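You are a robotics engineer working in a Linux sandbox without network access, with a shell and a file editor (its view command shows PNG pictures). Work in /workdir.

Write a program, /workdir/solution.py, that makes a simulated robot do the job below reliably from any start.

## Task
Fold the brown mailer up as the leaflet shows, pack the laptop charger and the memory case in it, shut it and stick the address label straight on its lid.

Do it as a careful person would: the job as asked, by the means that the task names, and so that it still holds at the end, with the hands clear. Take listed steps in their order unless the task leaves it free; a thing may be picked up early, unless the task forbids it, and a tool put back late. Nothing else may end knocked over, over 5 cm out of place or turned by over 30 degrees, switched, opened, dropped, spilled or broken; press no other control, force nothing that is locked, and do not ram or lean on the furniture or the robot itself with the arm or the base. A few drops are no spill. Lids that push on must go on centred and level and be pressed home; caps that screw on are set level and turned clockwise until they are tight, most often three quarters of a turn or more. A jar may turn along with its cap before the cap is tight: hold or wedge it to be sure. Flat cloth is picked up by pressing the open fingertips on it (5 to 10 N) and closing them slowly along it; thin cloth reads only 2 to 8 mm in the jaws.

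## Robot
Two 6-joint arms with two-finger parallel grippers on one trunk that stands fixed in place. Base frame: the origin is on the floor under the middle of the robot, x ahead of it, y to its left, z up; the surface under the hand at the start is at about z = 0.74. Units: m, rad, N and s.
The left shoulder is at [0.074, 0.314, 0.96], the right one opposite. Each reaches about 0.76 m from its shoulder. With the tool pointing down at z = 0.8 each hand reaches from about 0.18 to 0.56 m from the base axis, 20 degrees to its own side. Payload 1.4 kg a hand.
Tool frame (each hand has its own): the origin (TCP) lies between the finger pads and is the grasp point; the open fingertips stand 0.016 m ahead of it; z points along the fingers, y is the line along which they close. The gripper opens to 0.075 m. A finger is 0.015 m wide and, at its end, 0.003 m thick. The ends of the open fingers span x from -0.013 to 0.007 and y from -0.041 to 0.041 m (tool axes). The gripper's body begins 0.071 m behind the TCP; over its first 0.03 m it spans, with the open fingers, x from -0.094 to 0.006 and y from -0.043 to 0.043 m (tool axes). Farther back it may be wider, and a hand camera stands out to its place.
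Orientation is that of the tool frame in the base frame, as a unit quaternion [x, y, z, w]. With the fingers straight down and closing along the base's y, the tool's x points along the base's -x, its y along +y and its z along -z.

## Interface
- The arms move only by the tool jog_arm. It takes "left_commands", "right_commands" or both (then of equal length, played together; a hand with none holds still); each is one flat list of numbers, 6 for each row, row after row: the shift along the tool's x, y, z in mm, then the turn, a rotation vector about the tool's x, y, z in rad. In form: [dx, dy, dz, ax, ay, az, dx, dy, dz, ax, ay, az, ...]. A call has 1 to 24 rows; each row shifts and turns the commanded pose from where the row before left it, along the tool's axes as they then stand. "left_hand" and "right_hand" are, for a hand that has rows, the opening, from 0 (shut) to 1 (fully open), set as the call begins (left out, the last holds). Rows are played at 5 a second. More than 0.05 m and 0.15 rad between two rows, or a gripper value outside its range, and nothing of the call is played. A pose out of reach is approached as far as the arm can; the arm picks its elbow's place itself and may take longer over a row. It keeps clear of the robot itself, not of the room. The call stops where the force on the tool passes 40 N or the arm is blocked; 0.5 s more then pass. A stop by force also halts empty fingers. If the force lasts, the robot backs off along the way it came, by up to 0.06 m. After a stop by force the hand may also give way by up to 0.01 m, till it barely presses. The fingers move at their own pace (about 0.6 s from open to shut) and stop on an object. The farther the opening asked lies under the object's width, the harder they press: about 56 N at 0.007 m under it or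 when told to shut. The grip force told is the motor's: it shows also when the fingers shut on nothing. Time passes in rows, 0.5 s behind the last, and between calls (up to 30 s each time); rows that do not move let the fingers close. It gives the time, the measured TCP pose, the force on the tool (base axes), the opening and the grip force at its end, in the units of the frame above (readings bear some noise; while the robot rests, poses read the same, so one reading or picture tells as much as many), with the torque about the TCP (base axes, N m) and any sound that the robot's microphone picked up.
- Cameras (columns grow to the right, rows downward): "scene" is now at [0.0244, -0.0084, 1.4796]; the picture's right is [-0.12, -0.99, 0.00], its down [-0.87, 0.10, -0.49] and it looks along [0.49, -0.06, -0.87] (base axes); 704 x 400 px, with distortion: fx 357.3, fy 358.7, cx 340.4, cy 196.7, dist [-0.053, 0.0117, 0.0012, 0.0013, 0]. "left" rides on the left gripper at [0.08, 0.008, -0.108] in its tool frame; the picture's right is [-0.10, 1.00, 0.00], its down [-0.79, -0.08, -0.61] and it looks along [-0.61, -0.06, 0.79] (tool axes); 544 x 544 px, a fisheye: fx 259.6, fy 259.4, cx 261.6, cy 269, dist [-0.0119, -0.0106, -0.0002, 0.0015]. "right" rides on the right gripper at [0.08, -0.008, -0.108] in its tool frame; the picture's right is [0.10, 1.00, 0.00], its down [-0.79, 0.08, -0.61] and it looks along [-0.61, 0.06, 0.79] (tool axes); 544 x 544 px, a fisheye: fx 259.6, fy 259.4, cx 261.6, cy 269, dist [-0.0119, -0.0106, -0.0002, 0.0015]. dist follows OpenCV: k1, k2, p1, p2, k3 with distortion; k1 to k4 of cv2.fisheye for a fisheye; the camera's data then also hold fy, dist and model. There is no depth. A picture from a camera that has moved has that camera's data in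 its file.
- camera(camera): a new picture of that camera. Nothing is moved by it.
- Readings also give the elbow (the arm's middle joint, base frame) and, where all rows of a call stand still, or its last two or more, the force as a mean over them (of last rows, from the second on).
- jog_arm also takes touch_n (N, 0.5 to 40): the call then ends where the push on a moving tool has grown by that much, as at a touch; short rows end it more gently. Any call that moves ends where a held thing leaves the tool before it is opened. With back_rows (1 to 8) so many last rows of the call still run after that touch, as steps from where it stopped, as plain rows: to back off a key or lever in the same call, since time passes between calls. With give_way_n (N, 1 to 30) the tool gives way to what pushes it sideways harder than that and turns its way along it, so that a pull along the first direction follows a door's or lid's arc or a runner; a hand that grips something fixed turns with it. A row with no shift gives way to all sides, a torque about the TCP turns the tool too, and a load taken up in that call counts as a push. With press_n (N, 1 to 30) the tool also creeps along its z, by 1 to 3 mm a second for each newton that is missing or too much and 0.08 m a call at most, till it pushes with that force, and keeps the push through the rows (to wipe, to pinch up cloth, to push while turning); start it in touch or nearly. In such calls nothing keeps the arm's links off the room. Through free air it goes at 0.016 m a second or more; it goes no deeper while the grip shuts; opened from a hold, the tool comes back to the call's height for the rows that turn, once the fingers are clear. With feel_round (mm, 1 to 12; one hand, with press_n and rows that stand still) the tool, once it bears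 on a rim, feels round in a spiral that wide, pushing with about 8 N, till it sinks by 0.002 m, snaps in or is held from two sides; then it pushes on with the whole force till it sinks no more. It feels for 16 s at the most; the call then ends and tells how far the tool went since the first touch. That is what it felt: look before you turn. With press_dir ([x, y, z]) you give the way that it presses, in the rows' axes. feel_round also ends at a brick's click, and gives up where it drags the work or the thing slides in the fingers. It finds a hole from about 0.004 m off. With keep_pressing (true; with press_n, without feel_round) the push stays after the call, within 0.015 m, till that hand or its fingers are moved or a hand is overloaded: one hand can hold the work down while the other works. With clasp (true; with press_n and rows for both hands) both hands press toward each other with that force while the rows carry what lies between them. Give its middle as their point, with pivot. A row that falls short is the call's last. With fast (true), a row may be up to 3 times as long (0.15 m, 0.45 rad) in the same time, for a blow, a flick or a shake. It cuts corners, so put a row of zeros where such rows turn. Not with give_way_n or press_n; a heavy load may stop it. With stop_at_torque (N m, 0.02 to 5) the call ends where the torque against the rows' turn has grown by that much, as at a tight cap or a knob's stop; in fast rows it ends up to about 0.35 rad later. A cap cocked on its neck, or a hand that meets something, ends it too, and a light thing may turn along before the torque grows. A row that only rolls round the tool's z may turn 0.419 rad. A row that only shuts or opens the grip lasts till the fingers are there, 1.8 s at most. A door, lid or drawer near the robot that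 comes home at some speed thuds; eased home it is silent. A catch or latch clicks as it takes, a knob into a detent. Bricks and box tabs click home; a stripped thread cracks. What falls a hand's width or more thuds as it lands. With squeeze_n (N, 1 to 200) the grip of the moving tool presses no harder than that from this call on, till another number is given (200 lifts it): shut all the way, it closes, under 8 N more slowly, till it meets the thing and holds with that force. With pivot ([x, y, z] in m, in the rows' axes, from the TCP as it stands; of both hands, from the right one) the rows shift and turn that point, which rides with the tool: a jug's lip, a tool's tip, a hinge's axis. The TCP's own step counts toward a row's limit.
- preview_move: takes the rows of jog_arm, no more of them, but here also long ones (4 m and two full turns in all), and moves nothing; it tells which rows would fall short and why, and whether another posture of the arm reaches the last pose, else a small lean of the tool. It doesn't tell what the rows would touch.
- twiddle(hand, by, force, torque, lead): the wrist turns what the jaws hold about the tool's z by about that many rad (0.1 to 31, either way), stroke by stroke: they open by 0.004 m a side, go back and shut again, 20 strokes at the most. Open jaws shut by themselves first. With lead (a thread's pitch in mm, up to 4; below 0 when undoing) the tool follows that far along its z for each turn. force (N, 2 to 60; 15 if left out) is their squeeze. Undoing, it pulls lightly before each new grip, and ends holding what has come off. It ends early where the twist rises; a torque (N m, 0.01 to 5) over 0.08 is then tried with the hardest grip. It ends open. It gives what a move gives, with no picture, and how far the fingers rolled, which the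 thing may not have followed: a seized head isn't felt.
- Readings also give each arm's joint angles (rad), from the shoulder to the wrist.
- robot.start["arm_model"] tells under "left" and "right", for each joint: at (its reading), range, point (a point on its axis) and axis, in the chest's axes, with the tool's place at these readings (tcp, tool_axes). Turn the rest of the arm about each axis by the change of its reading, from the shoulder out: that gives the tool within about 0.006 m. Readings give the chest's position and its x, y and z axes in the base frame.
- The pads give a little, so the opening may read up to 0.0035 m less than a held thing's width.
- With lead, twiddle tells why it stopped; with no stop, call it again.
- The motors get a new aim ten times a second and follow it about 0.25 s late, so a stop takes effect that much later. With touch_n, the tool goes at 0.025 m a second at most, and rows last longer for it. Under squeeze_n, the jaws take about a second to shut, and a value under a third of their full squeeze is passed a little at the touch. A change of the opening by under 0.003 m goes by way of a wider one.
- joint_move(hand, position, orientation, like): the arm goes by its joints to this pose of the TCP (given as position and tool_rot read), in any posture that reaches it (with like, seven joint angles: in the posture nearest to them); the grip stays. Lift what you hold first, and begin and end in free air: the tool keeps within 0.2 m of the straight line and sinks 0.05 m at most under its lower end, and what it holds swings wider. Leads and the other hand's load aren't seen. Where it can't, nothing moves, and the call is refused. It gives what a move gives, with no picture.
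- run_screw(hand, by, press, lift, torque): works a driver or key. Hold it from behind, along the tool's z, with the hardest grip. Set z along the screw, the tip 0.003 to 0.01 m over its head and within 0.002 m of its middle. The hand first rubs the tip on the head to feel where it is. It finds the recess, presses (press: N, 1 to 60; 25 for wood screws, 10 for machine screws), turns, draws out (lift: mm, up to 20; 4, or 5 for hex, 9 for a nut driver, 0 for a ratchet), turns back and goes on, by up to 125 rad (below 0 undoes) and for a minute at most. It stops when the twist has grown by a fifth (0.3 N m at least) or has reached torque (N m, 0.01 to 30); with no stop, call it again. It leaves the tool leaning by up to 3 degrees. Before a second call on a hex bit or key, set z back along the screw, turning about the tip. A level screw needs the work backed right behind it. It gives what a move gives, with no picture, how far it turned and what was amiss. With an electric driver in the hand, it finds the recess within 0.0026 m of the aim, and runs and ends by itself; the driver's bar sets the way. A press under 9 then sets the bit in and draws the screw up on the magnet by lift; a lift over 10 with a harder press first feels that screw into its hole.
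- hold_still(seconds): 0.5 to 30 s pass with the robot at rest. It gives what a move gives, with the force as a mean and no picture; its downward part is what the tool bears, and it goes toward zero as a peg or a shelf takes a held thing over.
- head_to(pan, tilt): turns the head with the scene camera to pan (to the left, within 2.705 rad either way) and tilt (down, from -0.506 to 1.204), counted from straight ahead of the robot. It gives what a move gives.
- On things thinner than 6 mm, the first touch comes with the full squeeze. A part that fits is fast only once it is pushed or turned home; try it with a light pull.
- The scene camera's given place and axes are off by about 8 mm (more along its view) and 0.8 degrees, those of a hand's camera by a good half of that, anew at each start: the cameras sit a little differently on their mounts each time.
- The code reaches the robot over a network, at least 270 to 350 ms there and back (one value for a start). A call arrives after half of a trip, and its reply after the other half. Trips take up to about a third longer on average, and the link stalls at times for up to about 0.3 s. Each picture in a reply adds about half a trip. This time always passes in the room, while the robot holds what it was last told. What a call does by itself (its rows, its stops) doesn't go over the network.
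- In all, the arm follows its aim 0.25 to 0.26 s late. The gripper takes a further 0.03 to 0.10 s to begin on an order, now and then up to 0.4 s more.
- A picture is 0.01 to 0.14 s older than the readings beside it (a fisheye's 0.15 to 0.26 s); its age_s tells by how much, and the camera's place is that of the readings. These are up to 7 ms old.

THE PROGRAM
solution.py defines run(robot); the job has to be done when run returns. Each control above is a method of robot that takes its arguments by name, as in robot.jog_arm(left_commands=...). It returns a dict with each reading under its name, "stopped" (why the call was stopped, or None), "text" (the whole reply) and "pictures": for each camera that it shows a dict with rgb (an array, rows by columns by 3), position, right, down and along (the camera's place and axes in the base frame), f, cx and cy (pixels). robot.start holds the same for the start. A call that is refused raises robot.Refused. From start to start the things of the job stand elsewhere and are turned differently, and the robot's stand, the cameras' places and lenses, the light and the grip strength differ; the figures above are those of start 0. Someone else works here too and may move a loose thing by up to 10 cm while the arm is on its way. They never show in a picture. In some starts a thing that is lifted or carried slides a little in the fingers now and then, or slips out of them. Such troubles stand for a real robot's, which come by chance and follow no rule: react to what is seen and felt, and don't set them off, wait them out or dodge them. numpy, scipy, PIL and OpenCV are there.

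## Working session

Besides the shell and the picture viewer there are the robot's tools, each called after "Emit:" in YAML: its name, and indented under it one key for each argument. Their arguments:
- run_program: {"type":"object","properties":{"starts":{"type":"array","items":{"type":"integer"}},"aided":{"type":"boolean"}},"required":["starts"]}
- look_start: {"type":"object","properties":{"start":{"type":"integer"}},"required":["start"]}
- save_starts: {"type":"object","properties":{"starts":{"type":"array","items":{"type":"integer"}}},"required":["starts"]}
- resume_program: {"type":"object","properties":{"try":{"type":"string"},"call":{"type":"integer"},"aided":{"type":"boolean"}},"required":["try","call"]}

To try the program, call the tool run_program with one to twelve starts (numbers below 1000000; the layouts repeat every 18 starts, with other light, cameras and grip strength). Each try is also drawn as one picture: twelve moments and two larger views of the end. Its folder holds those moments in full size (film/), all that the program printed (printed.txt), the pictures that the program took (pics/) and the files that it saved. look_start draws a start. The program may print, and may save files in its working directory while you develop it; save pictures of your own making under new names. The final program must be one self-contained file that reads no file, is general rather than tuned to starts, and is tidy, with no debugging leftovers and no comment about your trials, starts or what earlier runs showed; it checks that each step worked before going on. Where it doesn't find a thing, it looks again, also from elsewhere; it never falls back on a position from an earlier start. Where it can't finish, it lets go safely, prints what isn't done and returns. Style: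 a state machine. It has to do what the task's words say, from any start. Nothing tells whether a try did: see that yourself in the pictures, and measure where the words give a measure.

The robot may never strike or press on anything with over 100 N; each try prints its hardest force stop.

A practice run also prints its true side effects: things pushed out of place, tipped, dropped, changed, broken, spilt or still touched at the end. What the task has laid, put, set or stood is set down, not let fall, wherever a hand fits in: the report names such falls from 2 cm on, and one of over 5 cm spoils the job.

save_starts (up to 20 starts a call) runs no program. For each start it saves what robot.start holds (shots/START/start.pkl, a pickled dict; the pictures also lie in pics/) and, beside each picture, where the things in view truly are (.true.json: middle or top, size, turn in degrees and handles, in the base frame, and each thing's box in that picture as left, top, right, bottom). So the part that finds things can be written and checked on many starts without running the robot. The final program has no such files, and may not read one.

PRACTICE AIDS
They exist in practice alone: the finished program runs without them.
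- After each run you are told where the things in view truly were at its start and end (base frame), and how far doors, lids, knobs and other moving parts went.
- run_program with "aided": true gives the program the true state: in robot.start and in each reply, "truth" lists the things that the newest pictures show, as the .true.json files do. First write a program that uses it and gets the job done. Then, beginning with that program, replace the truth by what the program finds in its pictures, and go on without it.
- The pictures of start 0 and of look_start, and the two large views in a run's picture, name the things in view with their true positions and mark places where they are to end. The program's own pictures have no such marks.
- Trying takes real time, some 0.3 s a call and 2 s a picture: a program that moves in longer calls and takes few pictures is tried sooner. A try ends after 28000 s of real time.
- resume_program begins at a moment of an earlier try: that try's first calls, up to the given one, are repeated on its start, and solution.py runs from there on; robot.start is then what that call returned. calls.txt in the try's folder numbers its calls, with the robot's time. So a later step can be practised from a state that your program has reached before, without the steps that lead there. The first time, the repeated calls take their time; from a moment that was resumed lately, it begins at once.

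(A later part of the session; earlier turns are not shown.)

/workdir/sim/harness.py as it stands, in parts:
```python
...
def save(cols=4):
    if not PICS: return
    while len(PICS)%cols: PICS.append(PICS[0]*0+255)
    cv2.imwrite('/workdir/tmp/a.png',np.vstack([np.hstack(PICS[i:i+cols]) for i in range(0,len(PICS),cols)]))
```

```bash
cd /workdir; cat dev/arm.py dev/rig.py
```

```text
# ---------------------------------------------------------------- the arms
TIP = np.array([0.001, 0, 0.016])
CORNER = np.array([0.006, 0, 0.016])    # the tip's lowest edge when the hand leans to its camera's side
PALM = np.array([0.006, 0, -0.071])     # the front edge of the gripper's body
HULL = np.array([(x, y, z) for y in (-43, 43) for x, z in ((6, -71), (-97, -71), (-75, -150))]
                + [(104, y, z) for y in (-20, 20) for z in (-104, -142)]) / 1000
CUBE = 0.045 * slab([(-1, -1), (-1, 1), (1, 1), (1, -1)], -1, 1)
STIFFNESS = np.array([80, 80, 80, 30, 11.5, 10.0])
LEAD = 0.125        # the robot drops a command that lies much farther than this from the tool
STRETCHED = 0.6     # the elbow is kept bent by this much
FRICTION = np.array([0.2, 0.36, 0.25, 0.08, 0.04, 0.035])


class Arm:
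    """One arm: the pose last commanded, and a model of how the true pose differs from the one read."""

    def __init__(self, start, hand):
        self.hand = hand
        self.side = 1 if hand == "left" else -1
        self.chain = Chain(start, hand)
        self.errors = np.zeros(22)      # joint offsets (6), compliances (4), the camera's seat (6), the arm's foot (6)
        self.ahead = self.chain.inverse(frame([0.4, 0.3 * self.side, 0.85], DOWN), self.chain.at)[0]
        self.seat = inv(tool_pose(start, hand)) @ Picture(start["pictures"][hand]).pose
        self.read(start)
        self.rest()

    def rest(self):
        """The command lies where the arm is."""
        self.command, self.aimed, self.lead = self.reading, self.q, np.zeros(6)

    def hangs_free(self):
        """In free air the arm rests where it was aimed. If it does not, a stop has shifted the command."""
        gap = inv(self.chain.forward(self.aimed)[0]) @ self.reading
        if np.linalg.norm(gap[:3, 3]) > 0.0028 or np.linalg.norm(logrot(gap[:3, :3])) > 0.016:
            say('resync', self.hand, gap[:3, 3] * 1000)
            self.command, self.aimed = self.chain.forward(self.q + self.lead)[0], self.q

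    def leading(self, angles):
        """Commands that run ahead of these angles by as much as friction holds the joints back."""
        commands = []
        for q in angles:
            self.lead = np.clip(self.lead + 6 * (q - self.aimed), -FRICTION / STIFFNESS, FRICTION / STIFFNESS)
            self.aimed = q
            commands.append(q + self.lead)
        return commands

    def read(self, reply):
        self.reading = tool_pose(reply, self.hand)
        angles = np.array(reply[self.hand + "_joint angles"])[self.chain.used]
        self.q = self.chain.inverse(self.reading, angles)[0]
        self.force = np.array(reply[self.hand + "_ft_force"])
        self.width = reply[self.hand + "_gripper_width"]
        self.squeeze = reply[self.hand + "_gripper_force"]

    def loads(self, q):
        """Torque of the arm's own weight about each joint."""
        T, points, axes = self.chain.forward(q)
        masses = [(1, 1.5, (points[1] + points[2]) / 2), (2, 1.0, (points[2] + points[3]) / 2),
                  (3, 0.5, points[4]), (5, 1.0, apply(T, [-0.044, 0, -0.11]))]
        torque = np.zeros(6)
        for last, mass, at in masses:
            arm = at - points[:last + 1]
            torque[:last + 1] += 9.81 * mass * (axes[:last + 1, 1] * arm[:, 0] - axes[:last + 1, 0] * arm[:, 1])
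        return torque

    def bend(self, q, errors=None):
        errors = self.errors if errors is None else errors
        return errors[:6] + np.r_[0, errors[6:10], 0] * self.loads(q)

    def foot(self, errors=None):
        errors = self.errors if errors is None else errors
        return frame(self.chain.points[0]) @ twist(errors[16:]) @ frame(-self.chain.points[0])

    def true_pose(self, q=None, errors=None):
        q = self.q if q is None else q
        return self.foot(errors) @ self.chain.forward(q + self.bend(q, errors))[0]

    def error_ahead(self, errors):
        """How far the tool lies off its reading straight ahead of the shoulder, where the readings are at their best."""
        return (self.true_pose(self.ahead, errors) - self.chain.forward(self.ahead)[0])[:3, 3]

    def camera_pose(self, q=None, errors=None):
        errors = self.errors if errors is None else errors
        return self.true_pose(q, errors) @ self.seat @ twist(errors[10:16])

    def solve(self, goal, q):
        """Motor angles that truly put the tool at the goal, and how far it is missed."""
        limits = self.chain.range + [0.04, -0.04]
        limits[2, 0] = STRETCHED
        bend = self.bend(q)
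        true, miss = self.chain.inverse(inv(self.foot()) @ goal, q + bend, limits + bend[:, None])
        return true - self.bend(true - bend), miss

    def pushing(self, pose, force, point=TIP):
        """The pose to aim at so that the soft arm rests at the given one while that point pushes with that force."""
        q = self.solve(pose, self.aimed)[0]
        T, points, axes = self.chain.forward(q)
        yielding = np.cross(axes, apply(T, point) - points) @ force / STIFFNESS
        lead = np.linalg.norm((self.chain.forward(q + yielding)[0] - T)[:3, 3])
        return self.true_pose(q + yielding * LEAD / max(lead, LEAD))

    def bodies(self):
        """Blocks that together hold the arm and its hand."""
        joints, tool = self.chain.forward(self.q)[1], self.true_pose()
        return [apply(tool, HULL), apply(tool, np.r_[HULL[:2], HULL[3:5], slab([(0, -0.045), (0, 0.045)], 0, 0.016)])] + [
            np.r_[a + CUBE, b + CUBE] for a, b in zip(joints[2:], joints[3:])]

    def jaws(self):
        """Blocks that hold what the hand's own camera sees of it: the two fingers and the palm."""
        profile = (-0.001, 0.018), (0.005, 0.018), (-0.001, -0.071), (0.03, -0.071)
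        edges = [(x, self.width / 2 + y, z) for x in (-0.014, 0.008) for y, z in profile]
        return [apply(self.true_pose(), points) for points in (edges, np.array(edges) * [1, -1, 1], HULL[[0, 1, 3, 4]])]

    @property
    def goal(self):
        """The true pose that the present command stands for."""
        return self.true_pose(self.aimed)


ERROR_MEAN = np.r_[[0] * 6, 0.0003, 0, 0.0095, 0.0038, [0] * 10, -0.019, 0]
ERROR_SPREAD = np.r_[[0.005] * 3, [0.06] * 3, 0.0005, 0.0005, 0.0015, 0.0015, [0.003] * 3, [0.004] * 3,
                     [0.015] * 3, [0.004] * 3]


def calibrate(arms, box, views):
    """Fits both arms' errors and the blank's pose to hand pictures: (arm, angles, camera in box, information)."""
    weights = [np.linalg.cholesky(np.linalg.inv(4 * np.linalg.inv(H) + np.diag([4e-4] * 3 + [2e-3] * 3) ** 2)).T
               for *_, H in views]
    mean = np.r_[0, 0, 0, ERROR_MEAN, ERROR_MEAN]
    spread = np.r_[0.015, 0.015, 0.03, ERROR_SPREAD, ERROR_SPREAD]

    def unpack(x):
        return box @ twist([x[0], x[1], 0, 0, 0, x[2]]), dict(zip(HANDS, (x[3:25], x[25:])))

    def residual(x):
        moved, errors = unpack(x)
        gaps = [inv(moved @ seen) @ arm.camera_pose(q, errors[arm.hand]) for arm, q, seen, _ in views]
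        return np.concatenate([w @ np.r_[g[:3, 3], logrot(g[:3, :3])] for w, g in zip(weights, gaps)]
                              + [(x - mean) / spread] + [arms[h].error_ahead(errors[h]) / 0.002 for h in HANDS])

    x = least_squares(residual, mean, x_scale=spread, max_nfev=8).x
    x = least_squares(residual, x, x_scale=spread, loss="soft_l1", f_scale=2.0, max_nfev=6).x
    fitted, errors = unpack(x)
    for h in HANDS:
        arms[h].errors = errors[h]
    return fitted, np.abs(residual(x)[:6 * len(views)]).reshape(-1, 6).max(1)


LOST = "left the tool"
YIELD = np.array([4, 4, 4, 2, 1.2, 0.8]) / STIFFNESS


class Rig:
    """The robot, moved by true poses of its tools, and what it knows of the table."""

    def __init__(self, robot):
        self.robot = robot
        self.arms = {h: Arm(robot.start, h) for h in HANDS}
        self.reply = robot.start
        self.seat = np.eye(4)                       # how the scene camera sits off its given pose
        self.seen = self.floor = None               # the last sight of the scene, and the floor in it
        self.box = self.place = None                # where the mailer is, and where it is worked on
        self.folds = dict.fromkeys(CREASED, 0.0)
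        self.things = {}
        self.grip_side = 0                          # the bearing of the hand's camera while it holds the label
        self.tries = Counter()

    @property
    def rise(self):
        """The lid's angle over the box."""
        return 180 - self.folds["L"] - self.folds["B"]

    def note(self, reply):
        self.reply = reply
        for arm in self.arms.values():
            arm.read(reply)
        return reply

    def wait(self, seconds=0.5):
        return self.note(self.robot.hold_still(seconds=seconds))

    def at(self, hand, tip, axes, finger=0.0, push=None, point=TIP):
        """The pose with the fingertip at that place (mm, box frame), pushing with that force.

        Everything is given as for the right hand, and mirrored for the left. finger: the tip's offset along the tool's y.
        """
        flip = np.array([-self.arms[hand].side, 1, 1])
        place = (np.asarray(tip, float) - axes @ (1000 * point + [0, finger, 0])) / 1000
        pose = self.box @ frame(flip * place, flip[:, None] * axes * flip[[1, 0, 2]])
        return pose if push is None else self.arms[hand].pushing(pose, self.box[:3, :3] @ (flip * push), point)

    def tip(self, hand, finger=0.0, point=TIP):
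        """Where the fingertip is, in the terms of at()."""
        arm = self.arms[hand]
        return 1000 * apply(inv(self.box) @ arm.true_pose(), point - [0, arm.side * finger / 1000, 0]) * [-arm.side, 1, 1]

    def heard(self, sound):
        return any(line.startswith("heard") and sound in line for line in self.reply["text"].split("\n"))

    def picture(self, camera):
        return Picture(self.robot.camera(camera=camera)["pictures"][camera])

    def move(self, paths, speed=0.2, grip=None, rest=0, carrying=False, **options):
        """Leads each hand through its true poses, the hands in step. Gives the reason if it was stopped."""
        paths = {h: [self.arms[h].goal] + list(p) for h, p in paths.items()}
        legs = max(len(p) for p in paths.values()) - 1
        paths = {h: p + p[-1:] * (legs + 1 - len(p)) for h, p in paths.items()}
        angles = {h: [self.arms[h].aimed] for h in paths}
        step, turn = min(speed / 5, 0.036), min(0.05 + speed * 0.4, 0.11)
        for k in range(legs):
            gaps = [inv(p[k]) @ p[k + 1] for p in paths.values()]
            n = max(max(np.linalg.norm(g[:3, 3]) / step, np.linalg.norm(logrot(g[:3, :3])) / turn) for g in gaps)
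            n = max(1, int(np.ceil(n - 1e-3)))
            for h, p in paths.items():
                for i in range(1, n + 1):
                    q, miss = self.arms[h].solve(blend(p[k], p[k + 1], i / n), angles[h][-1])
                    if miss > 0.003 and i == n: say('MISS', h, k, round(miss * 1000), q * 57.3)
                    if miss > 0.025:
                        raise Trouble(f"the {h} hand cannot reach {np.round(p[k + 1][:3, 3], 3)}")
                    angles[h].append(q)
        angles = self.smoothed(angles, rest)
        total = len(next(iter(angles.values()))) - 1
        size = int(np.ceil(total / np.ceil(total / 24)))
        for first in range(0, total, size):
            aims = {h: arm.goal for h, arm in self.arms.items()}
            stopped = self.play({h: q[first + 1:first + size + 1] for h, q in angles.items()}, grip or {}, options)
            if stopped and LOST in stopped and not carrying:
                # Card slipping from between the fingers is no fault: both hands take up what they were doing.
                done = min(first + int(re.search(r"in row (\d+)", self.reply["text"]).group(1)), total)
                left = {h: [arm.true_pose(q) for q in angles[h][done:]] if h in angles else [aims[h]]
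                        for h, arm in self.arms.items()}
                return self.move(left, speed, grip, **options)
            if stopped:
                return stopped
        return None

    def allows(self, hand, q):
        """Whether the robot would let the arm take these angles."""
        arm = self.arms[hand]
        step = inv(arm.command) @ arm.chain.forward(q)[0]
        row = [float(v) for v in np.r_[step[:3, 3] * 1000, logrot(step[:3, :3])]]
        return "every row is in reach" in self.robot.preview_move(**{hand + "_commands": row})["text"]

    def follow(self, hand, pose, **options):
        """Moves on to the pose against a springy load, aiming past it by as much as the arm has given way so far."""
        arm = self.arms[hand]
        aim = arm.solve(pose, arm.aimed)[0] + np.clip(arm.aimed - arm.q, -YIELD, YIELD)
        return self.move({hand: [arm.true_pose(aim)]}, **options)

    def smoothed(self, angles, rest):
        """The rows of angles with long steps split up, and rows at rest added."""
        rows = {h: q[:1] for h, q in angles.items()}
        for steps in zip(*(zip(q, q[1:]) for q in angles.values())):
            gaps = [inv(self.arms[h].chain.forward(a)[0]) @ self.arms[h].chain.forward(b)[0] for h, (a, b) in zip(angles, steps)]
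            n = 1 + int(max(max(np.linalg.norm(g[:3, 3]) / 0.04, np.linalg.norm(logrot(g[:3, :3])) / 0.12) for g in gaps))
            for h, (a, b) in zip(angles, steps):
                rows[h] += list(np.linspace(a, b, n + 1)[1:])
        return {h: q + q[-1:] * rest for h, q in rows.items()}

    def play(self, angles, grip, options):
        """One call of jog_arm, which also keeps track of where the commands now lie."""
        call, poses = dict(options), {}
        for h, qs in angles.items():
            arm = self.arms[h]
            poses[h] = [arm.command] + [arm.chain.forward(q)[0] for q in arm.leading(qs)]
            steps = [inv(a) @ b for a, b in zip(poses[h], poses[h][1:])]
            call[h + "_commands"] = [float(v) for d in steps for v in np.r_[d[:3, 3] * 1000, logrot(d[:3, :3])]]
            if h in grip:
                call[h + "_hand"] = float(np.clip(grip[h] / 0.075, 0, 1))
        reply = self.note(self.robot.jog_arm(**call))
        short = [h for h in angles if f"{h} hand out of reach" in reply["text"]]
        for h, arm in self.arms.items():
            if reply["stopped"] or h in short:
                arm.rest()
            elif h in angles:
                arm.command = poses[h][-1]
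        return reply["stopped"] or ("out of reach" if short else None)


def facing(camera, out=0.0, back=0.0):
    """Tool axes in the box frame: fingers down, the camera towards that bearing, the wrist leaning out and back."""
    return ry(out) @ rx(back) @ rz(camera + 180) @ DOWN


class Trouble(Exception):
    """A step did not work."""
```

```bash
cd /workdir; cat dev/job.py
```

```text
# ---------------------------------------------------------------- the job, state by state
# Each state goes by what was last seen: it names the next state if its part is done, or else has one try at it.
LEFT, RIGHT = HANDS


def off_by(pose, goal):
    """How far (mm) and by what turn (degrees) a pose on the table is off the goal."""
    d = inv(goal) @ pose
    return 1000 * np.abs(d[:2, 3]).max(), abs(yaw_of(d))


def bring(rig, goal, shift=12, turn=4):
    """Slides the mailer to the goal, unless it is there within so many mm and degrees."""
    for _ in range(4):
        before = rig.box
        if (np.array(off_by(rig.box, goal)) < (shift, turn)).all():
            return
        if rig.folds["F"] > 70:
            ready(rig, [LEFT])
            hold_wall(rig, LEFT, goal, 0)
            release_wall(rig, LEFT)
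        else:
            drag(rig, goal, 35 if rig.folds["B"] < 20 else -5)
        look(rig)
        if max(off_by(rig.box, before)) < 4 and max(off_by(rig.box, goal)) < 20:
            return
    if max(off_by(rig.box, goal)) > 25:
        raise Trouble("the mailer does not slide into place")


def survey(rig):
    """Finds the blank and the feeder, and picks a place to work: in reach of both hands and clear of the feeder."""
    find_mailer(rig)
    rig.seen = sight(rig)
    locate(rig, LABEL)
    rig.place = frame([0.357, np.clip(rig.things[LABEL][1, 3] + 0.335, 0.02, 0.06), TABLE], rz(-90))
    return learn_hands


def learn_hands(rig):
    look(rig)
    bring(rig, frame([rig.place[0, 3], np.clip(rig.box[1, 3], -0.09, rig.place[1, 3]), TABLE], rz(-90)), 20, 6)
    calibrated = calibrate_hands(rig)
    park(rig)
    picture = rig.picture("scene")
    unmoved = calibrated and max(off_by(find_blank(picture), rig.box)) < 30
    return lay_ready if unmoved and settle_camera(rig, picture, (0.3, 0.3, 0.1)) else learn_hands


def stage(rig, k):
    return rig.place @ frame([*np.array(STAGES[k]) / 1000, 0])


def staged(rig, name, k):
    shift, turn = off_by(rig.things[name], stage(rig, k))
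    return shift < 16 and min(turn, 180 - turn) < 14


def lay_ready(rig):
    """Lays both items beside the work place, out of the hands' way."""
    find_items(rig)
    plans = []
    for order in ((CHARGER, CASE), (CASE, CHARGER)):
        for k, name in enumerate(order):
            other = order[1 - k]
            room = gap(stage(rig, k), (110, 70, 0), rig.things[other], SIZE[other])
            way = sum(np.linalg.norm((rig.things[n] - stage(rig, j))[:2, 3]) for j, n in enumerate(order))
            if not staged(rig, name, k):
                plans.append((way + 0.05 * max(0, 5 - room), name, k))
            elif staged(rig, other, 1 - k):
                return nick_strips
    _, name, k = min(plans)
    move_item(rig, name, stage(rig, k))
    return lay_ready


def nick_strips(rig):
    """Starts the creases of the flat panels that a finger has to get under later."""
    hand = next((h for h in HANDS if rig.folds[h[0] + "i"] < 8), None)
    if hand is None:
        return nick_wing
    bring(rig, rig.place)
    nick(rig, hand, (230, 0), -90, 0, 65)
    look(rig, {hand[0] + "i": (0, 40)})
    return nick_strips


def nick_wing(rig):
    if rig.folds["lw"] > 11:
        return nick_front
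    bring(rig, rig.place)
    nick(rig, LEFT, (142, 196), -90, 0, 57, lean=34)
    look(rig, dict(lw=(0, 45)))
    return nick_wing


def nick_front(rig):
    if rig.folds["F"] > 16:
        return back_wall
    bring(rig, frame([0.013, 0, 0]) @ rig.place, 7 if rig.tries[nick_front] % 3 == 1 else 20)
    nick(rig, LEFT, (50, -124.5), 0, -90, 65, 24)
    look(rig, dict(F=(0, 45)))
    return nick_front


def back_wall(rig):
    if rig.folds["B"] > 66:
        return front_wall
    bring(rig, rig.place, 14, 5)
    ready(rig)
    raise_back(rig, LEFT)
    look(rig, dict(B=(0, 95), L=(-22, 8)))
    return back_wall


def front_wall(rig):
    if rig.folds["F"] > 75:
        return ears
    if rig.folds["F"] <= 16:
        return nick_front
    bring(rig, rig.place, 20, 8)
    ready(rig)
    raise_front(rig, LEFT, rig.folds["F"])
    look(rig, dict(F=(0, 95)))
    return front_wall


def open_side(rig):
    """The hand whose side wall is to be folded next."""
    return next((h for h in HANDS if not rolled(rig.folds, h[0])), None)


def side_place(rig, hand):
    """The work place, moved to the left as far as the right hand needs to pass the feeder."""
    feeder = rig.things[LABEL] @ frame([0, 0.025, 0])
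    places = [frame([0, shift / 1000, 0]) @ rig.place for shift in range(0, 91 if hand == RIGHT else 1, 15)]
    return next((p for p in places if gap(p @ frame([0.27, -0.025, 0]), (150, 230, 0), feeder, (120, 118, 0)) > 25), places[-1])


def ears(rig):
    hand = open_side(rig)
    if hand is None:
        return pack
    if min(rig.folds[hand[0] + "fe"], rig.folds[hand[0] + "be"]) > 65:
        return side_wall
    bring(rig, side_place(rig, hand), 20, 7)
    ready(rig)
    hold_middle(rig, OTHER[hand])
    turn_ears(rig, hand)
    if hand == LEFT:
        straighten_walls(rig, hand)
    let_go(rig, OTHER[hand], 130)
    look(rig, {hand[0] + "fe": (0, 98), hand[0] + "be": (0, 98)})
    return ears


def side_wall(rig):
    hand = open_side(rig)
    bring(rig, side_place(rig, hand), 20, 7)
    ready(rig)
    hold_middle(rig, OTHER[hand])
    roll_side(rig, hand, rig.folds[hand[0] + "i"] > 45)
    let_go(rig, OTHER[hand], 130)
    look(rig, {hand[0] + "o": (0, 90), hand[0] + "t": (0, 84), hand[0] + "i": (0, 102)})
    return ears


def pack(rig):
    """Puts in the first item that is not seen in the box, or lays it ready again if it has been shifted."""
    bring(rig, rig.place, 20, 7)
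    find_items(rig)
    for name, other in ((CHARGER, CASE), (CASE, CHARGER)):
        if in_box(rig.box, rig.things[name], name):
            continue
        turn = off_by(rig.things[name], rig.box)[1]
        if min(turn, 180 - turn) < 40 and -0.34 < apply(inv(rig.box), rig.things[name][:3, 3])[0] < -0.17:
            pack_item(rig, name)
        else:
            spots = stage(rig, 0), stage(rig, 1)
            move_item(rig, name, max(spots, key=lambda spot: gap(spot, SIZE[name], rig.things[other], SIZE[other])))
        return pack
    return wings


def wings(rig):
    hand = next((h for h in HANDS if rig.folds[h[0] + "w"] < 84), None)
    if hand is None:
        return flap
    wing = hand[0] + "w"
    ready(rig)
    hold_wall(rig, OTHER[hand], rig.place)
    if rig.folds[wing] < 40:
        bend_wing(rig, hand, rig.folds[wing])
    look(rig, {wing: (0, 97), "L": (-20, 10)}, hands=[hand])
    if rig.folds[wing] > 35:
        ready(rig, [hand])
        flatten_wing(rig, hand)
    release_wall(rig, OTHER[hand])
    look(rig, {wing: (0, 97), "L": (-20, 10)})
    return wings


def flap(rig):
    if rig.folds["T"] > 36:
        return shut
    ready(rig)
    hold_wall(rig, LEFT, rig.place)
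    bend_flap(rig, RIGHT)
    release_wall(rig, LEFT)
    look(rig, *(dict(B=(83, 86), L=(-10, -3), T=angles) for angles in ((0, 20), (44, 56))))
    return flap


def shut(rig):
    """One hand holds the box down by its rim while the other brings the lid over and tucks the flap in."""
    if rig.rise < 6:
        return fetch_label
    if rig.rise > 80:
        bring(rig, rig.place, 20, 7)
    ready(rig)
    hold_rim(rig, LEFT)
    if on_rim(rig, LEFT) and rig.rise > 80:
        bend_lid(rig, RIGHT)
        rig.folds.update(B=91, L=24)
    if on_rim(rig, LEFT):
        tuck_flap(rig, RIGHT)
    else:
        let_go(rig, LEFT, 90)
    look_at_lid(rig)
    return shut


def fetch_label(rig):
    """Turns the box so that the hand can lay the label on it, and takes the label."""
    locate(rig, LABEL)
    ready(rig)
    cameras = (0, 180) if rig.tries[fetch_label] == 1 else (rig.grip_side,)
    grasps = [(camera, pitch) for pitch in (32, 42, 52, 60) for camera in cameras]
    rig.grip_side, pitch = next((g for g in grasps if reach(rig.arms[RIGHT], label_way(rig, *g), 0.05) is not None), grasps[-1])
    say('camera', rig.grip_side, pitch)
    goal = frame([0.42, rig.place[1, 3], TABLE], rz(-75 if rig.grip_side == 0 else -60))
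    if (np.array(off_by(rig.box, goal)) > (20, 7)).any() and rig.tries[fetch_label] < 3:
        push_box(rig, goal)
    elif take_label(rig, rig.grip_side, pitch):
        return stick_label
    else:
        rig.move({RIGHT: [rig.arms[RIGHT].goal]}, grip={RIGHT: 0.03}, rest=2)
    look_at_lid(rig)
    return fetch_label if rig.rise < 6 else shut


def stick_label(rig):
    laying = aim_label(rig, rig.grip_side)
    lay_label(rig, laying)
    free_label(rig, laying)
    rig.things[LABEL] = rig.box @ frame([SPOT / 1000, 0, LID_TOP / 1000])
    look(rig, SHUT)
    if not see_label(rig):
        raise Trouble("the label is not on the lid")
    return rub_down


def rub_down(rig):
    ready(rig)
    rub_label(rig)
    look_at_lid(rig)
    if not see_label(rig) or off_by(rig.things[LABEL], rig.box)[1] > 8:
        raise Trouble("the label does not lie straight on the lid")
    if rig.rise > 6:
        raise Trouble("the lid has come open")
    return None


# The states in their order: how often each may come up, and what is missing until it is through.
STATES = {survey: (1, "finding the things"), learn_hands: (3, "calibrating the hands"), lay_ready: (12, "laying the items ready"),
          nick_strips: (9, "creasing the side strips"), nick_wing: (6, "creasing the left wing"),
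          nick_front: (9, "creasing the front wall"), back_wall: (8, "raising the back wall"),
          front_wall: (8, "raising the front wall"), ears: (18, "turning the ears in"), side_wall: (8, "rolling the side walls"),
          pack: (12, "packing the charger and the memory case"), wings: (7, "folding the lid's wings"),
          flap: (4, "folding the tuck flap"), shut: (6, "shutting the lid"), fetch_label: (7, "taking the label"),
          stick_label: (1, "sticking the label on"), rub_down: (1, "rubbing the label down")}


def withdraw(rig):
    """Sets down what a hand holds, lets go and takes both hands away."""
    for hand, arm in rig.arms.items():
        arm.rest()
        if arm.width > 0.03 and arm.squeeze > 10:
            rig.move({hand: [frame([0, 0, TABLE + 0.02 - arm.goal[2, 3]]) @ arm.goal]}, speed=0.05, touch_n=12)
        rig.move({hand: [arm.goal]}, grip={hand: arm.width + 0.008}, rest=2)
        let_go(rig, hand, 80)
    park(rig)


def work(rig, state):
    """Goes through the states from this one on. Where one does not succeed, it lets go and tells what is not done."""
    try:
        while state:
            rig.tries[state] += 1
            if rig.tries[state] > STATES[state][0]:
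                raise Trouble(f"{STATES[state][1]} does not succeed")
            mark(rig, state.__name__ + str(rig.tries[state]))
            state = state(rig)
        print("The mailer is folded, packed, shut and labelled.")
    except (Trouble, rig.robot.Refused, np.linalg.LinAlgError) as trouble:
        say('Trouble:', traceback.format_exc()[-500:])
        missing = [what for _, what in list(STATES.values())[list(STATES).index(state):]]
        print(f"Stopped: {trouble}. Not done: {'; '.join(missing)}.")
        with suppress(Trouble, rig.robot.Refused):
            withdraw(rig)
```

```bash
cd /workdir; ls runs/077_start195 runs/077_start195/pics | head -80; cat runs/077_start195/printed.txt; head -30 runs/077_start195/calls.txt | cut -c1-250; cat tmp/sc.py
```

```text
runs/077_start195:
calls.txt
film
film.png
pics
printed.txt
solution.py

runs/077_start195/pics:
000_left.json
000_left.png
000_right.json
000_right.png
000_scene.json
000_scene.png
003_scene.json
003_scene.png
004_scene.json
004_scene.png
006_scene.json
006_scene.png
017_scene.json
017_scene.png
019_left.json
019_left.png
022_left.json
022_left.png
024_left.json
024_left.png
027_left.json
027_left.png
029_left.json
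029_left.png
032_left.json
032_left.png
034_left.json
034_left.png
038_right.json
038_right.png
041_right.json
041_right.png
043_right.json
043_right.png
046_right.json
046_right.png
048_right.json
048_right.png
051_right.json
051_right.png
053_right.json
053_right.png
058_scene.json
058_scene.png
060_scene.json
060_scene.png
062_left.json
062_left.png
065_left.json
065_left.png
067_left.json
067_left.png
070_left.json
070_left.png
072_left.json
072_left.png
075_left.json
075_left.png
077_left.json
077_left.png
081_right.json
081_right.png
083_right.json
083_right.png
085_right.json
085_right.png
088_right.json
088_right.png
091_right.json
091_right.png
093_right.json
    0 s: finding the things
    5 s: calibrating the hands
   94 s: calibrating the hands
  161 s: calibrating the hands
Stopped: calibrating the hands does not succeed. Not done: calibrating the hands; laying the items ready; creasing the side strips; creasing the left wing; creasing the front wall; raising the back wall; raising the front wall; turning the ears in; rolling the side walls; packing the charger and the memory case; folding the lid's wings; folding the tuck flap; shutting the lid; taking the label; sticking the label on; rubbing the label down.
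1 3.1 s jog_arm
2 4.6 s head_to
3 5.0 s camera
4 6.5 s camera
5 8.2 s jog_arm
6 8.5 s camera
7 13.8 s jog_arm
8 16.5 s jog_arm
9 19.6 s jog_arm
10 21.1 s jog_arm
11 22.7 s jog_arm
12 24.9 s jog_arm
13 29.0 s jog_arm
14 29.4 s camera
15 33.5 s jog_arm
16 33.9 s camera
17 36.9 s jog_arm
18 37.2 s camera
19 40.1 s jog_arm
20 40.5 s camera
21 44.8 s jog_arm
22 45.2 s camera
23 47.7 s jog_arm
24 48.0 s camera
25 52.6 s jog_arm
26 52.9 s camera
27 55.5 s jog_arm
28 55.9 s camera
29 58.6 s jog_arm
30 61.5 s jog_arm
import sys,json,glob; sys.path.insert(0,'/workdir')
from solution import *
from PIL import Image
def pic(f):
    d=json.load(open(f[:-4]+'.json')); d['rgb']=np.array(Image.open(f).convert('RGB')); return Picture(d)
def crops(run,idx,w=400):
    fs=sorted(glob.glob(f'runs/{run}/pics/*_scene.png')); out=[]
    for i in idx:
        p=pic(fs[i]); c=p.project(np.array([0.41,0.04,0.76])); r=p.f[0]*0.36
        M=np.array([[w/2/r,0,w/2-c[0]*w/2/r],[0,w/2/r,w*0.4-c[1]*w/2/r]])
        im=cv2.warpAffine(p.rgb,M,(w,int(w*.8)),flags=cv2.INTER_CUBIC); cv2.putText(im,run[-3:]+' '+fs[i][-13:-10],(4,16),0,0.6,(255,0,0),2); out.append(im)
    return out
if __name__=='__main__':
    ims=[]
    for a in sys.argv[1:]:
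        run,idx=a.split(':'); ims+=crops(run,[int(i) for i in idx.split(',')],450)
    while len(ims)%4: ims.append(ims[0]*0)
    Image.fromarray(np.vstack([np.hstack(ims[i:i+4]) for i in range(0,len(ims),4)])).save('tmp/a.png')
```

```bash
cd /workdir; cat dev/blank.py dev/look.py
```

```text
# ---------------------------------------------------------------- the mailer
# Box frame: origin on the table under the middle of the base, x to the right, y to the lid.
CARD = 0.0028
RIM = [(0, 302), (66, 302), (78, 297), (83, 285), (83, 245), (87.3, 244), (87.3, 237), (142, 221), (142, 178),
       (132, 162), (120, 146), (108, 134), (97, 128), (90, 126), (95, 123), (128, 121), (153, 107), (153, 66),
       (161, 63), (161, 59), (230, 56.6), (230, -56.6), (161, -59), (161, -63), (153, -66), (153, -107),
       (128, -121), (95, -124.5), (11, -124.5), (8, -116), (0, -113.5)]
OUTLINE = np.array(RIM + [(-x, y) for x, y in RIM[-2:0:-1]]) / 1000
CREASES = [((-90, 61.5), (90, 61.5)), ((-90, -61.5), (90, -61.5)), ((-85, 124.3), (85, 124.3)),
           ((-80, 244), (80, 244))]
SLOTS = []
for _s in (-1, 1):
    CREASES += [((_s * 95, 68), (_s * 95, 120)), ((_s * 95, -68), (_s * 95, -120)),
                ((_s * 87.3, 132), (_s * 87.3, 232)), ((_s * 164.7, -55), (_s * 164.7, 55))]
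    SLOTS += [((_s * 91.7, 22), (_s * 91.7, 43)), ((_s * 91.7, -43), (_s * 91.7, -22))]
EDGE, CREASE, SLOT = range(3)


def dots(a, b, step):
    """Points along a line in the plane, and the line's left-hand normal."""
    a, b = np.asarray(a, float), np.asarray(b, float)
    n = int(np.linalg.norm(b - a) / step)
    t = (np.arange(n)[:, None] + 0.5) / max(n, 1)
    d = unit(b - a)
    return a + t * (b - a), np.tile([-d[1], d[0]], (n, 1))


def blank_marks():
    """Points, normals and kinds of all that marks the flat blank."""
    lines = [(a, b, EDGE) for a, b in zip(OUTLINE, np.roll(OUTLINE, -1, 0))]
    lines += [(np.array(a) / 1000, np.array(b) / 1000, kind)
              for group, kind in ((CREASES, CREASE), (SLOTS, SLOT)) for a, b in group]
    P, N, K = [], [], []
    for a, b, kind in lines:
        p, n = dots(a, b, 0.006)
        P += list(p)
        N += list(n)
        K += [kind] * len(p)
    return np.c_[P, np.full(len(P), CARD)], np.c_[N, np.zeros(len(N))], np.array(K)


def sample(image, uv):
    uv = uv.astype(np.float32)
    return cv2.remap(image, uv[..., 0], uv[..., 1], cv2.INTER_LINEAR)


def channels(rgb):
    """Brownness and brightness (both logarithmic), and where the picture is too dark to be card or table."""
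    smooth = cv2.GaussianBlur(rgb.astype(np.float32), (0, 0), 0.8) + 4
    logs = np.log(smooth)
    dark = (smooth[..., 0] < 0.45 * np.percentile(smooth[..., 0], 85)).astype(np.uint8)
    dark = cv2.dilate(cv2.morphologyEx(dark, cv2.MORPH_OPEN, np.ones((5, 5))), np.ones((7, 7)))
    return logs[..., 0] - 0.5 * (logs[..., 1] + logs[..., 2]), logs.mean(2), dark.astype(np.float32)


def peak(score):
    """Place (between samples) and height of each row's maximum; nothing where it lies at the row's end."""
    j = score.argmax(1)
    inner = (j > 0) & (j < score.shape[1] - 1)
    j = np.clip(j, 1, score.shape[1] - 2)
    a, b, c = (score[np.arange(len(j)), j + k] for k in (-1, 0, 1))
    return j + np.clip(0.5 * (a - c) / np.minimum(a - 2 * b + c, -1e-9), -1, 1), b * inner


def robust_fit(residual, n, prior, floor, rounds=6):
    """Gauss-Newton with Cauchy weights. Gives the parameters, their information matrix and the residuals."""
    x = np.zeros(n)
    for _ in range(rounds):
        r = residual(x)
        J = np.array([(residual(x + 1e-5 * e) - r) / 1e-5 for e in np.eye(n)]).T
        sigma = max(floor, 1.3 * np.median(np.abs(r)))
        w = 1 / (sigma ** 2 + r ** 2)
        H = J.T @ (J * w[:, None])
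        x = x - np.linalg.solve(H + np.diag(prior), J.T @ (w * r) + prior * x)
    return x, H, residual(x)


def fit_blank(picture, camera, reaches=(0.03, 0.025, 0.018, 0.012, 0.008, 0.005, 0.004, 0.003)):
    """Refines the camera's pose in the box frame on the flat blank. Gives it, its information and the share seen."""
    P0, N, K = blank_marks()
    brown, bright, dark = channels(picture.rgb)
    step = max(0.0005, 0.25 * np.linalg.norm(camera[:3, 3]) / picture.f[0])
    for reach in reaches:
        P = P0.copy()
        P[(K == EDGE) & (((camera[:3, 3] - P) * N).sum(1) > 0), 2] = 0.0005
        s = step * np.arange(-round(reach / step) - 6, round(reach / step) + 7)
        uv = picture.project(P[:, None] + s[:, None] * N[:, None], camera)
        clear = picture.inside(uv, 6) & (sample(dark, uv) < 0.01)
        c, b = sample(brown, uv), sample(bright, uv)
        scores = [c[:, 3:-9] - c[:, 9:-3], (b[:, :-12] + b[:, 12:]) / 2 - b[:, 6:-6],
                  (c[:, :-12] + c[:, 12:]) / 2 - c[:, 6:-6]]
        score = np.choose(K[:, None], scores) * (clear[:, :-12] & clear[:, 12:])
        at, height = peak(cv2.GaussianBlur(score, (5, 1), 1))
        middle = len(s) // 2
        over_floor = (K == EDGE) & (b[:, middle - 6] - b[:, middle + 6] > 0.3)
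        shown = clear[:, middle] & ~over_floor
        use = (height > 0.02) & shown & ((K == EDGE) | (reach < 0.01))
        if use.sum() < 30:
            return camera, np.zeros((6, 6)), 0.0
        A, n = P[use], N[use]
        seen = picture.project(A + (s[6] + step * at[use, None]) * n, camera)
        t = picture.project(A + 1e-3 * np.cross(n, [0, 0, 1]), camera) - picture.project(A, camera)
        across = np.c_[-t[:, 1], t[:, 0]] / np.linalg.norm(t, axis=1)[:, None]
        x, H, r = robust_fit(lambda x: ((picture.project(A, camera @ twist(x)) - seen) * across).sum(1),
                             6, np.array([3e4] * 3 + [3e2] * 3), 0.5, 4)
        camera = camera @ twist(x)
    return camera, H, float((np.abs(r) < 1.0).sum() / max(shown.sum(), 150))


def find_blank(picture):
    """The blank's rough pose on the table, from a picture that shows it whole."""
    step = 0.004
    xs, ys = np.arange(0.0, 0.8, step), np.arange(-0.5, 0.5, step)
    view, valid = picture.top_view(frame([0, 0, TABLE]), xs, ys)
    brown, _, dark = channels(view)
    valid = valid & (dark == 0)
    brown = cv2.GaussianBlur(brown, (0, 0), 1.0)
    grad = [np.clip(cv2.Sobel(brown, cv2.CV_32F, *d) * valid, -0.25, 0.25).astype(np.float32)
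            for d in ((1, 0), (0, 1))]
    best = (-np.inf, None)
    for yaw in range(-180, 180, 3):
        shape = np.zeros((181, 181), np.uint8)
        cv2.fillPoly(shape, [np.round((OUTLINE @ rz(yaw)[:2, :2].T / step + 90) * 16).astype(np.int32)], 255, shift=4)
        shape = cv2.GaussianBlur(shape.astype(np.float32) / 255, (0, 0), 1.0)
        score = sum(cv2.filter2D(g, -1, cv2.Sobel(shape, cv2.CV_32F, *d), borderType=cv2.BORDER_CONSTANT)
                    for g, d in zip(grad, ((1, 0), (0, 1))))
        row, col = np.unravel_index(score.argmax(), score.shape)
        if score[row, col] > best[0]:
            best = (score[row, col], frame([xs[col], ys[row], TABLE], rz(yaw)))
    return best[1]


# ---------------------------------------------------------------- looking
SHUT = dict(B=(89, 92), L=(88, 92), T=(86, 90))
AJAR = dict(L=(-10, 78), T=(20, 105))
LOCKED = dict(o=90, t=80, i=100, fe=90, be=90)
VANTAGES = ((0.28, 0.42, 1.0), (0.3, 0.2, 1.0), (0.42, 0.33, 0.97))


def body_of(name, pose, margin=0):
    x, y, z = SIZE[name]
    return apply(pose, block(x + margin, y + margin, 0, z))


def sight(rig, camera="scene"):
    """A new picture, where its camera truly is, and what of the robot stands in its way."""
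    picture = rig.picture(camera)
    hidden = [PLATFORM] + [body for h, arm in rig.arms.items() for body in (arm.jaws() if h == camera else arm.bodies())]
    return picture, picture.pose @ rig.seat if camera == "scene" else rig.arms[camera].camera_pose(), hidden


def settle_camera(rig, picture, spread):
    """Fits the scene camera's seat to the flat blank, whose place is known within the spread (mm, mm, degrees)."""
    seen, information, share = fit_blank(picture, inv(rig.box) @ picture.pose @ rig.seat)
    if share < 0.4:
        return False
    weight = np.linalg.cholesky(information / 4).T
    scale = np.r_[[0.006] * 3, [0.01] * 3, spread]

    def residual(x):
        gap = inv(shifted(rig.box, x[6:]) @ seen) @ picture.pose @ twist(x)
        return np.r_[weight @ np.r_[gap[:3, 3], logrot(gap[:3, :3])], x / scale]

    x = least_squares(residual, np.zeros(9), x_scale=scale).x
    rig.box, rig.seat = shifted(rig.box, x[6:]), twist(x)
    say('seat', share, x[:6] * 1000, x[6:])
    return True


def find_mailer(rig):
    """Finds the flat blank, with the head turned this way and that until it shows."""
    park(rig)
    for pan, tilt in ((0, 1.0), (0.15, 0.9), (-0.15, 1.1)):
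        rig.note(rig.robot.head_to(pan=pan, tilt=tilt))
        picture = rig.picture("scene")
        rig.box = find_blank(picture)
        if settle_camera(rig, picture, (100, 100, 20)):
            rig.floor = floor_before(picture, picture.pose @ rig.seat)
            return
    raise Trouble("no flat mailer is to be seen")


def look(rig, *changes, hands=HANDS):
    """Takes the hands away and sees where the mailer is and how it is folded.

    Each change is one guess at what has become of the folds: the ranges that they now lie in.
    """
    park(rig, hands)
    picture, camera, hidden = rig.seen = sight(rig)
    hidden = hidden + [body_of(LABEL, rig.things[LABEL], 25)]

    def best_from(box):
        return max((fit_mailer(picture, camera, box, rig.folds, {**leeway(rig.folds), **change}, hidden)
                    for change in changes or [{}]), key=lambda fit: fit.score)

    fit = best_from(rig.box)
    if fit.quality < 0.8:
        say('WIDE', fit.quality)
        moves = product((-70, 0, 70), (-70, 0, 70), (-25, 0, 25))
        moved = max((fit_mailer(picture, camera, shifted(rig.box, m), fit.folds, {}, hidden) for m in moves), key=lambda fit: fit.score)
        fit = max(fit, best_from(moved.pose), key=lambda fit: fit.score)
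    rig.box, rig.folds = fit.pose, fit.folds
    rig.folds.update({side + n: angle for side in "lr" if rolled(fit.folds, side) for n, angle in LOCKED.items()})
    compare(rig, fit)
    if fit.quality < 0.55:
        raise Trouble("the mailer does not look as it should")


def search(rig, name, picture, camera, hidden):
    """The thing where it was last seen or put, or else the best match anywhere."""
    if name in rig.things:
        fit = fit_thing(picture, camera, colours(picture, camera, hidden), name, rig.things[name], [0], hidden, name == LABEL)
        if fit.quality > 0.5 or fit.quality > 0.25 and name != LABEL and in_box(rig.box, fit.pose, name):
            return fit.pose
    fit = find_thing(picture, camera, name, hidden)
    return fit.pose if fit.quality > 0.42 else None


def locate(rig, name):
    """Finds an item, or the label on its feeder: in the last scene picture, or else with a hand's camera."""
    hand = "right" if name == LABEL else "left"
    walls = [apply(panel_poses(rig.box, rig.folds)["F"], PANELS["F"][3])] if rig.folds["F"] > 60 else []
    covers = walls + [body_of(CASE, rig.things[CASE])] if name == CHARGER else walls
    picture, camera, hidden = rig.seen
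    pose = search(rig, name, picture, camera, hidden + covers + [rig.floor])
    for x, y, z in VANTAGES:
        if pose is None:
            say('VANTAGE', name)
            rig.move({hand: [frame([x, rig.arms[hand].side * y, z], DOWN)]}, grip={hand: 0.075}, rest=1)
            picture, camera, hidden = sight(rig, hand)
            pose = search(rig, name, picture, camera, hidden + covers)
    if pose is None:
        raise Trouble(f"the {name} is not to be found")
    rig.things[name] = pose
    compare_thing(rig, name)


def find_items(rig):
    look(rig)
    locate(rig, CASE)
    locate(rig, CHARGER)


def look_closely(rig, hand, name):
    """Corrects the place of the thing below the hand. Gives the shift in mm, or None if the thing is gone."""
    picture, camera, hidden = sight(rig, hand)
    before = rig.things[name]
    fit = fit_thing(picture, camera, colours(picture, camera, hidden), name, before, [0], hidden, name == LABEL)
    say('close', name, fit.quality, off_by(fit.pose, before))
    if fit.quality < 0.3:
        return None
    rig.things[name] = fit.pose
    compare_thing(rig, name)
    return max(off_by(fit.pose, before))
```

```bash
cd /workdir; ls shots | head -50; ls shots/* -d | wc -l; cat runs/077_start195/pics/019_left.json; python3 - <<'E'
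from PIL import Image
import glob,numpy as np
fs=sorted(glob.glob('runs/077_start195/pics/*_left.png')+glob.glob('runs/077_start195/pics/*_right.png'))[2:16]
ims=[np.array(Image.open(f).convert('RGB').resize((300,300))) for f in fs]
a=np.vstack([np.hstack(ims[:7]),np.hstack(ims[7:])])
sc=[np.array(Image.open(f'runs/077_start195/pics/{i}_scene.png').convert('RGB').resize((700,400))) for i in('004','017','058')]
Image.fromarray(np.vstack([a,np.hstack(sc)])).save('tmp/a.png')
E
```

```text
0
1
10
11
12
13
14
15
16
17
2
3
4
5
6
7
8
9
18
{"position": [0.2934, 0.0026, 0.9779], "right": [0.1043, 0.9945, -0.0094], "down": [0.785, -0.0765, 0.6146], "along": [0.6106, -0.0714, -0.7888], "f": 259.6, "cx": 261.6, "cy": 269.0, "fy": 259.4, "dist": [-0.0119, -0.0106, -0.0002, 0.0015], "model": "fisheye", "age_s": 0.184}
```

View /workdir/tmp/a.png

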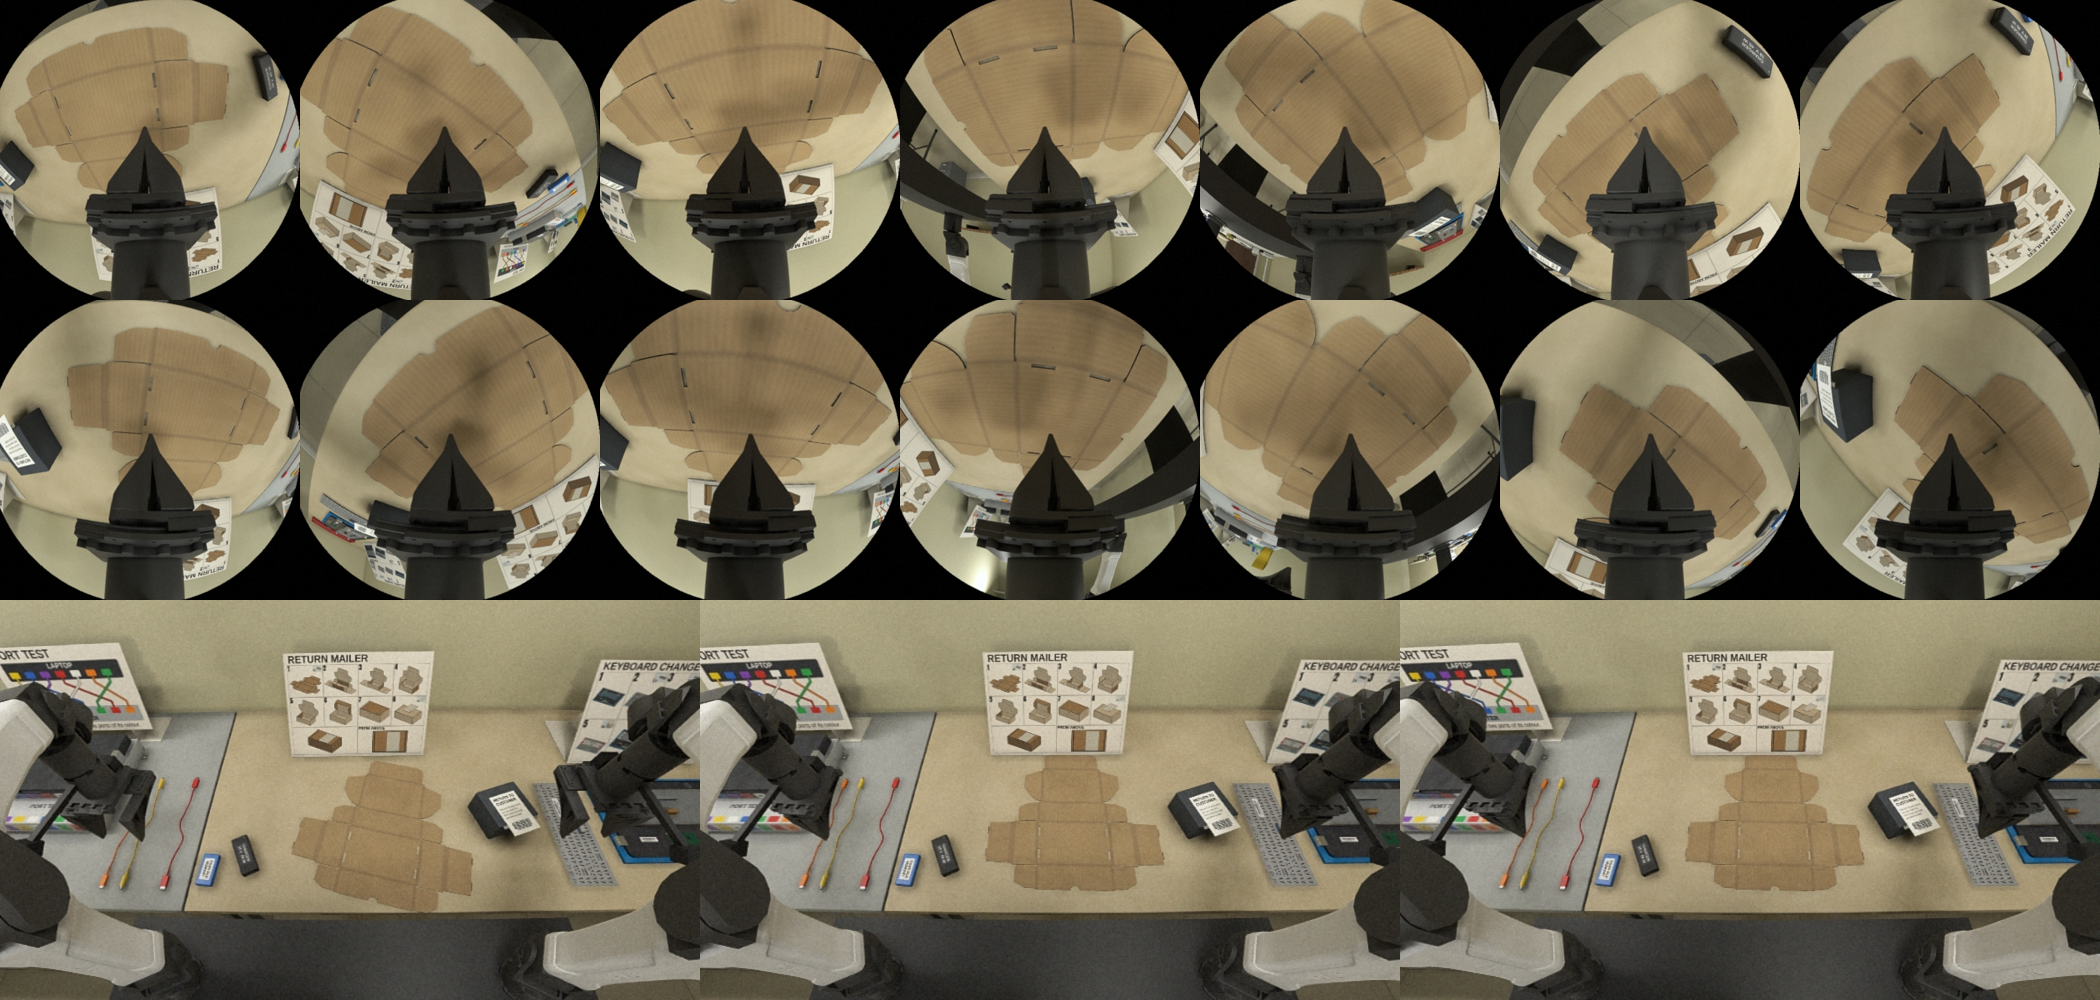

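Emit:
save_starts:
  starts: [195,193,187,196]

```text
shots/195: start.pkl, pics/000_scene.true.json, pics/000_right.true.json, pics/000_left.true.json
shots/193: start.pkl, pics/000_scene.true.json, pics/000_right.true.json, pics/000_left.true.json
shots/187: start.pkl, pics/000_scene.true.json, pics/000_right.true.json, pics/000_left.true.json
shots/196: start.pkl, pics/000_scene.true.json, pics/000_right.true.json, pics/000_left.true.json
```

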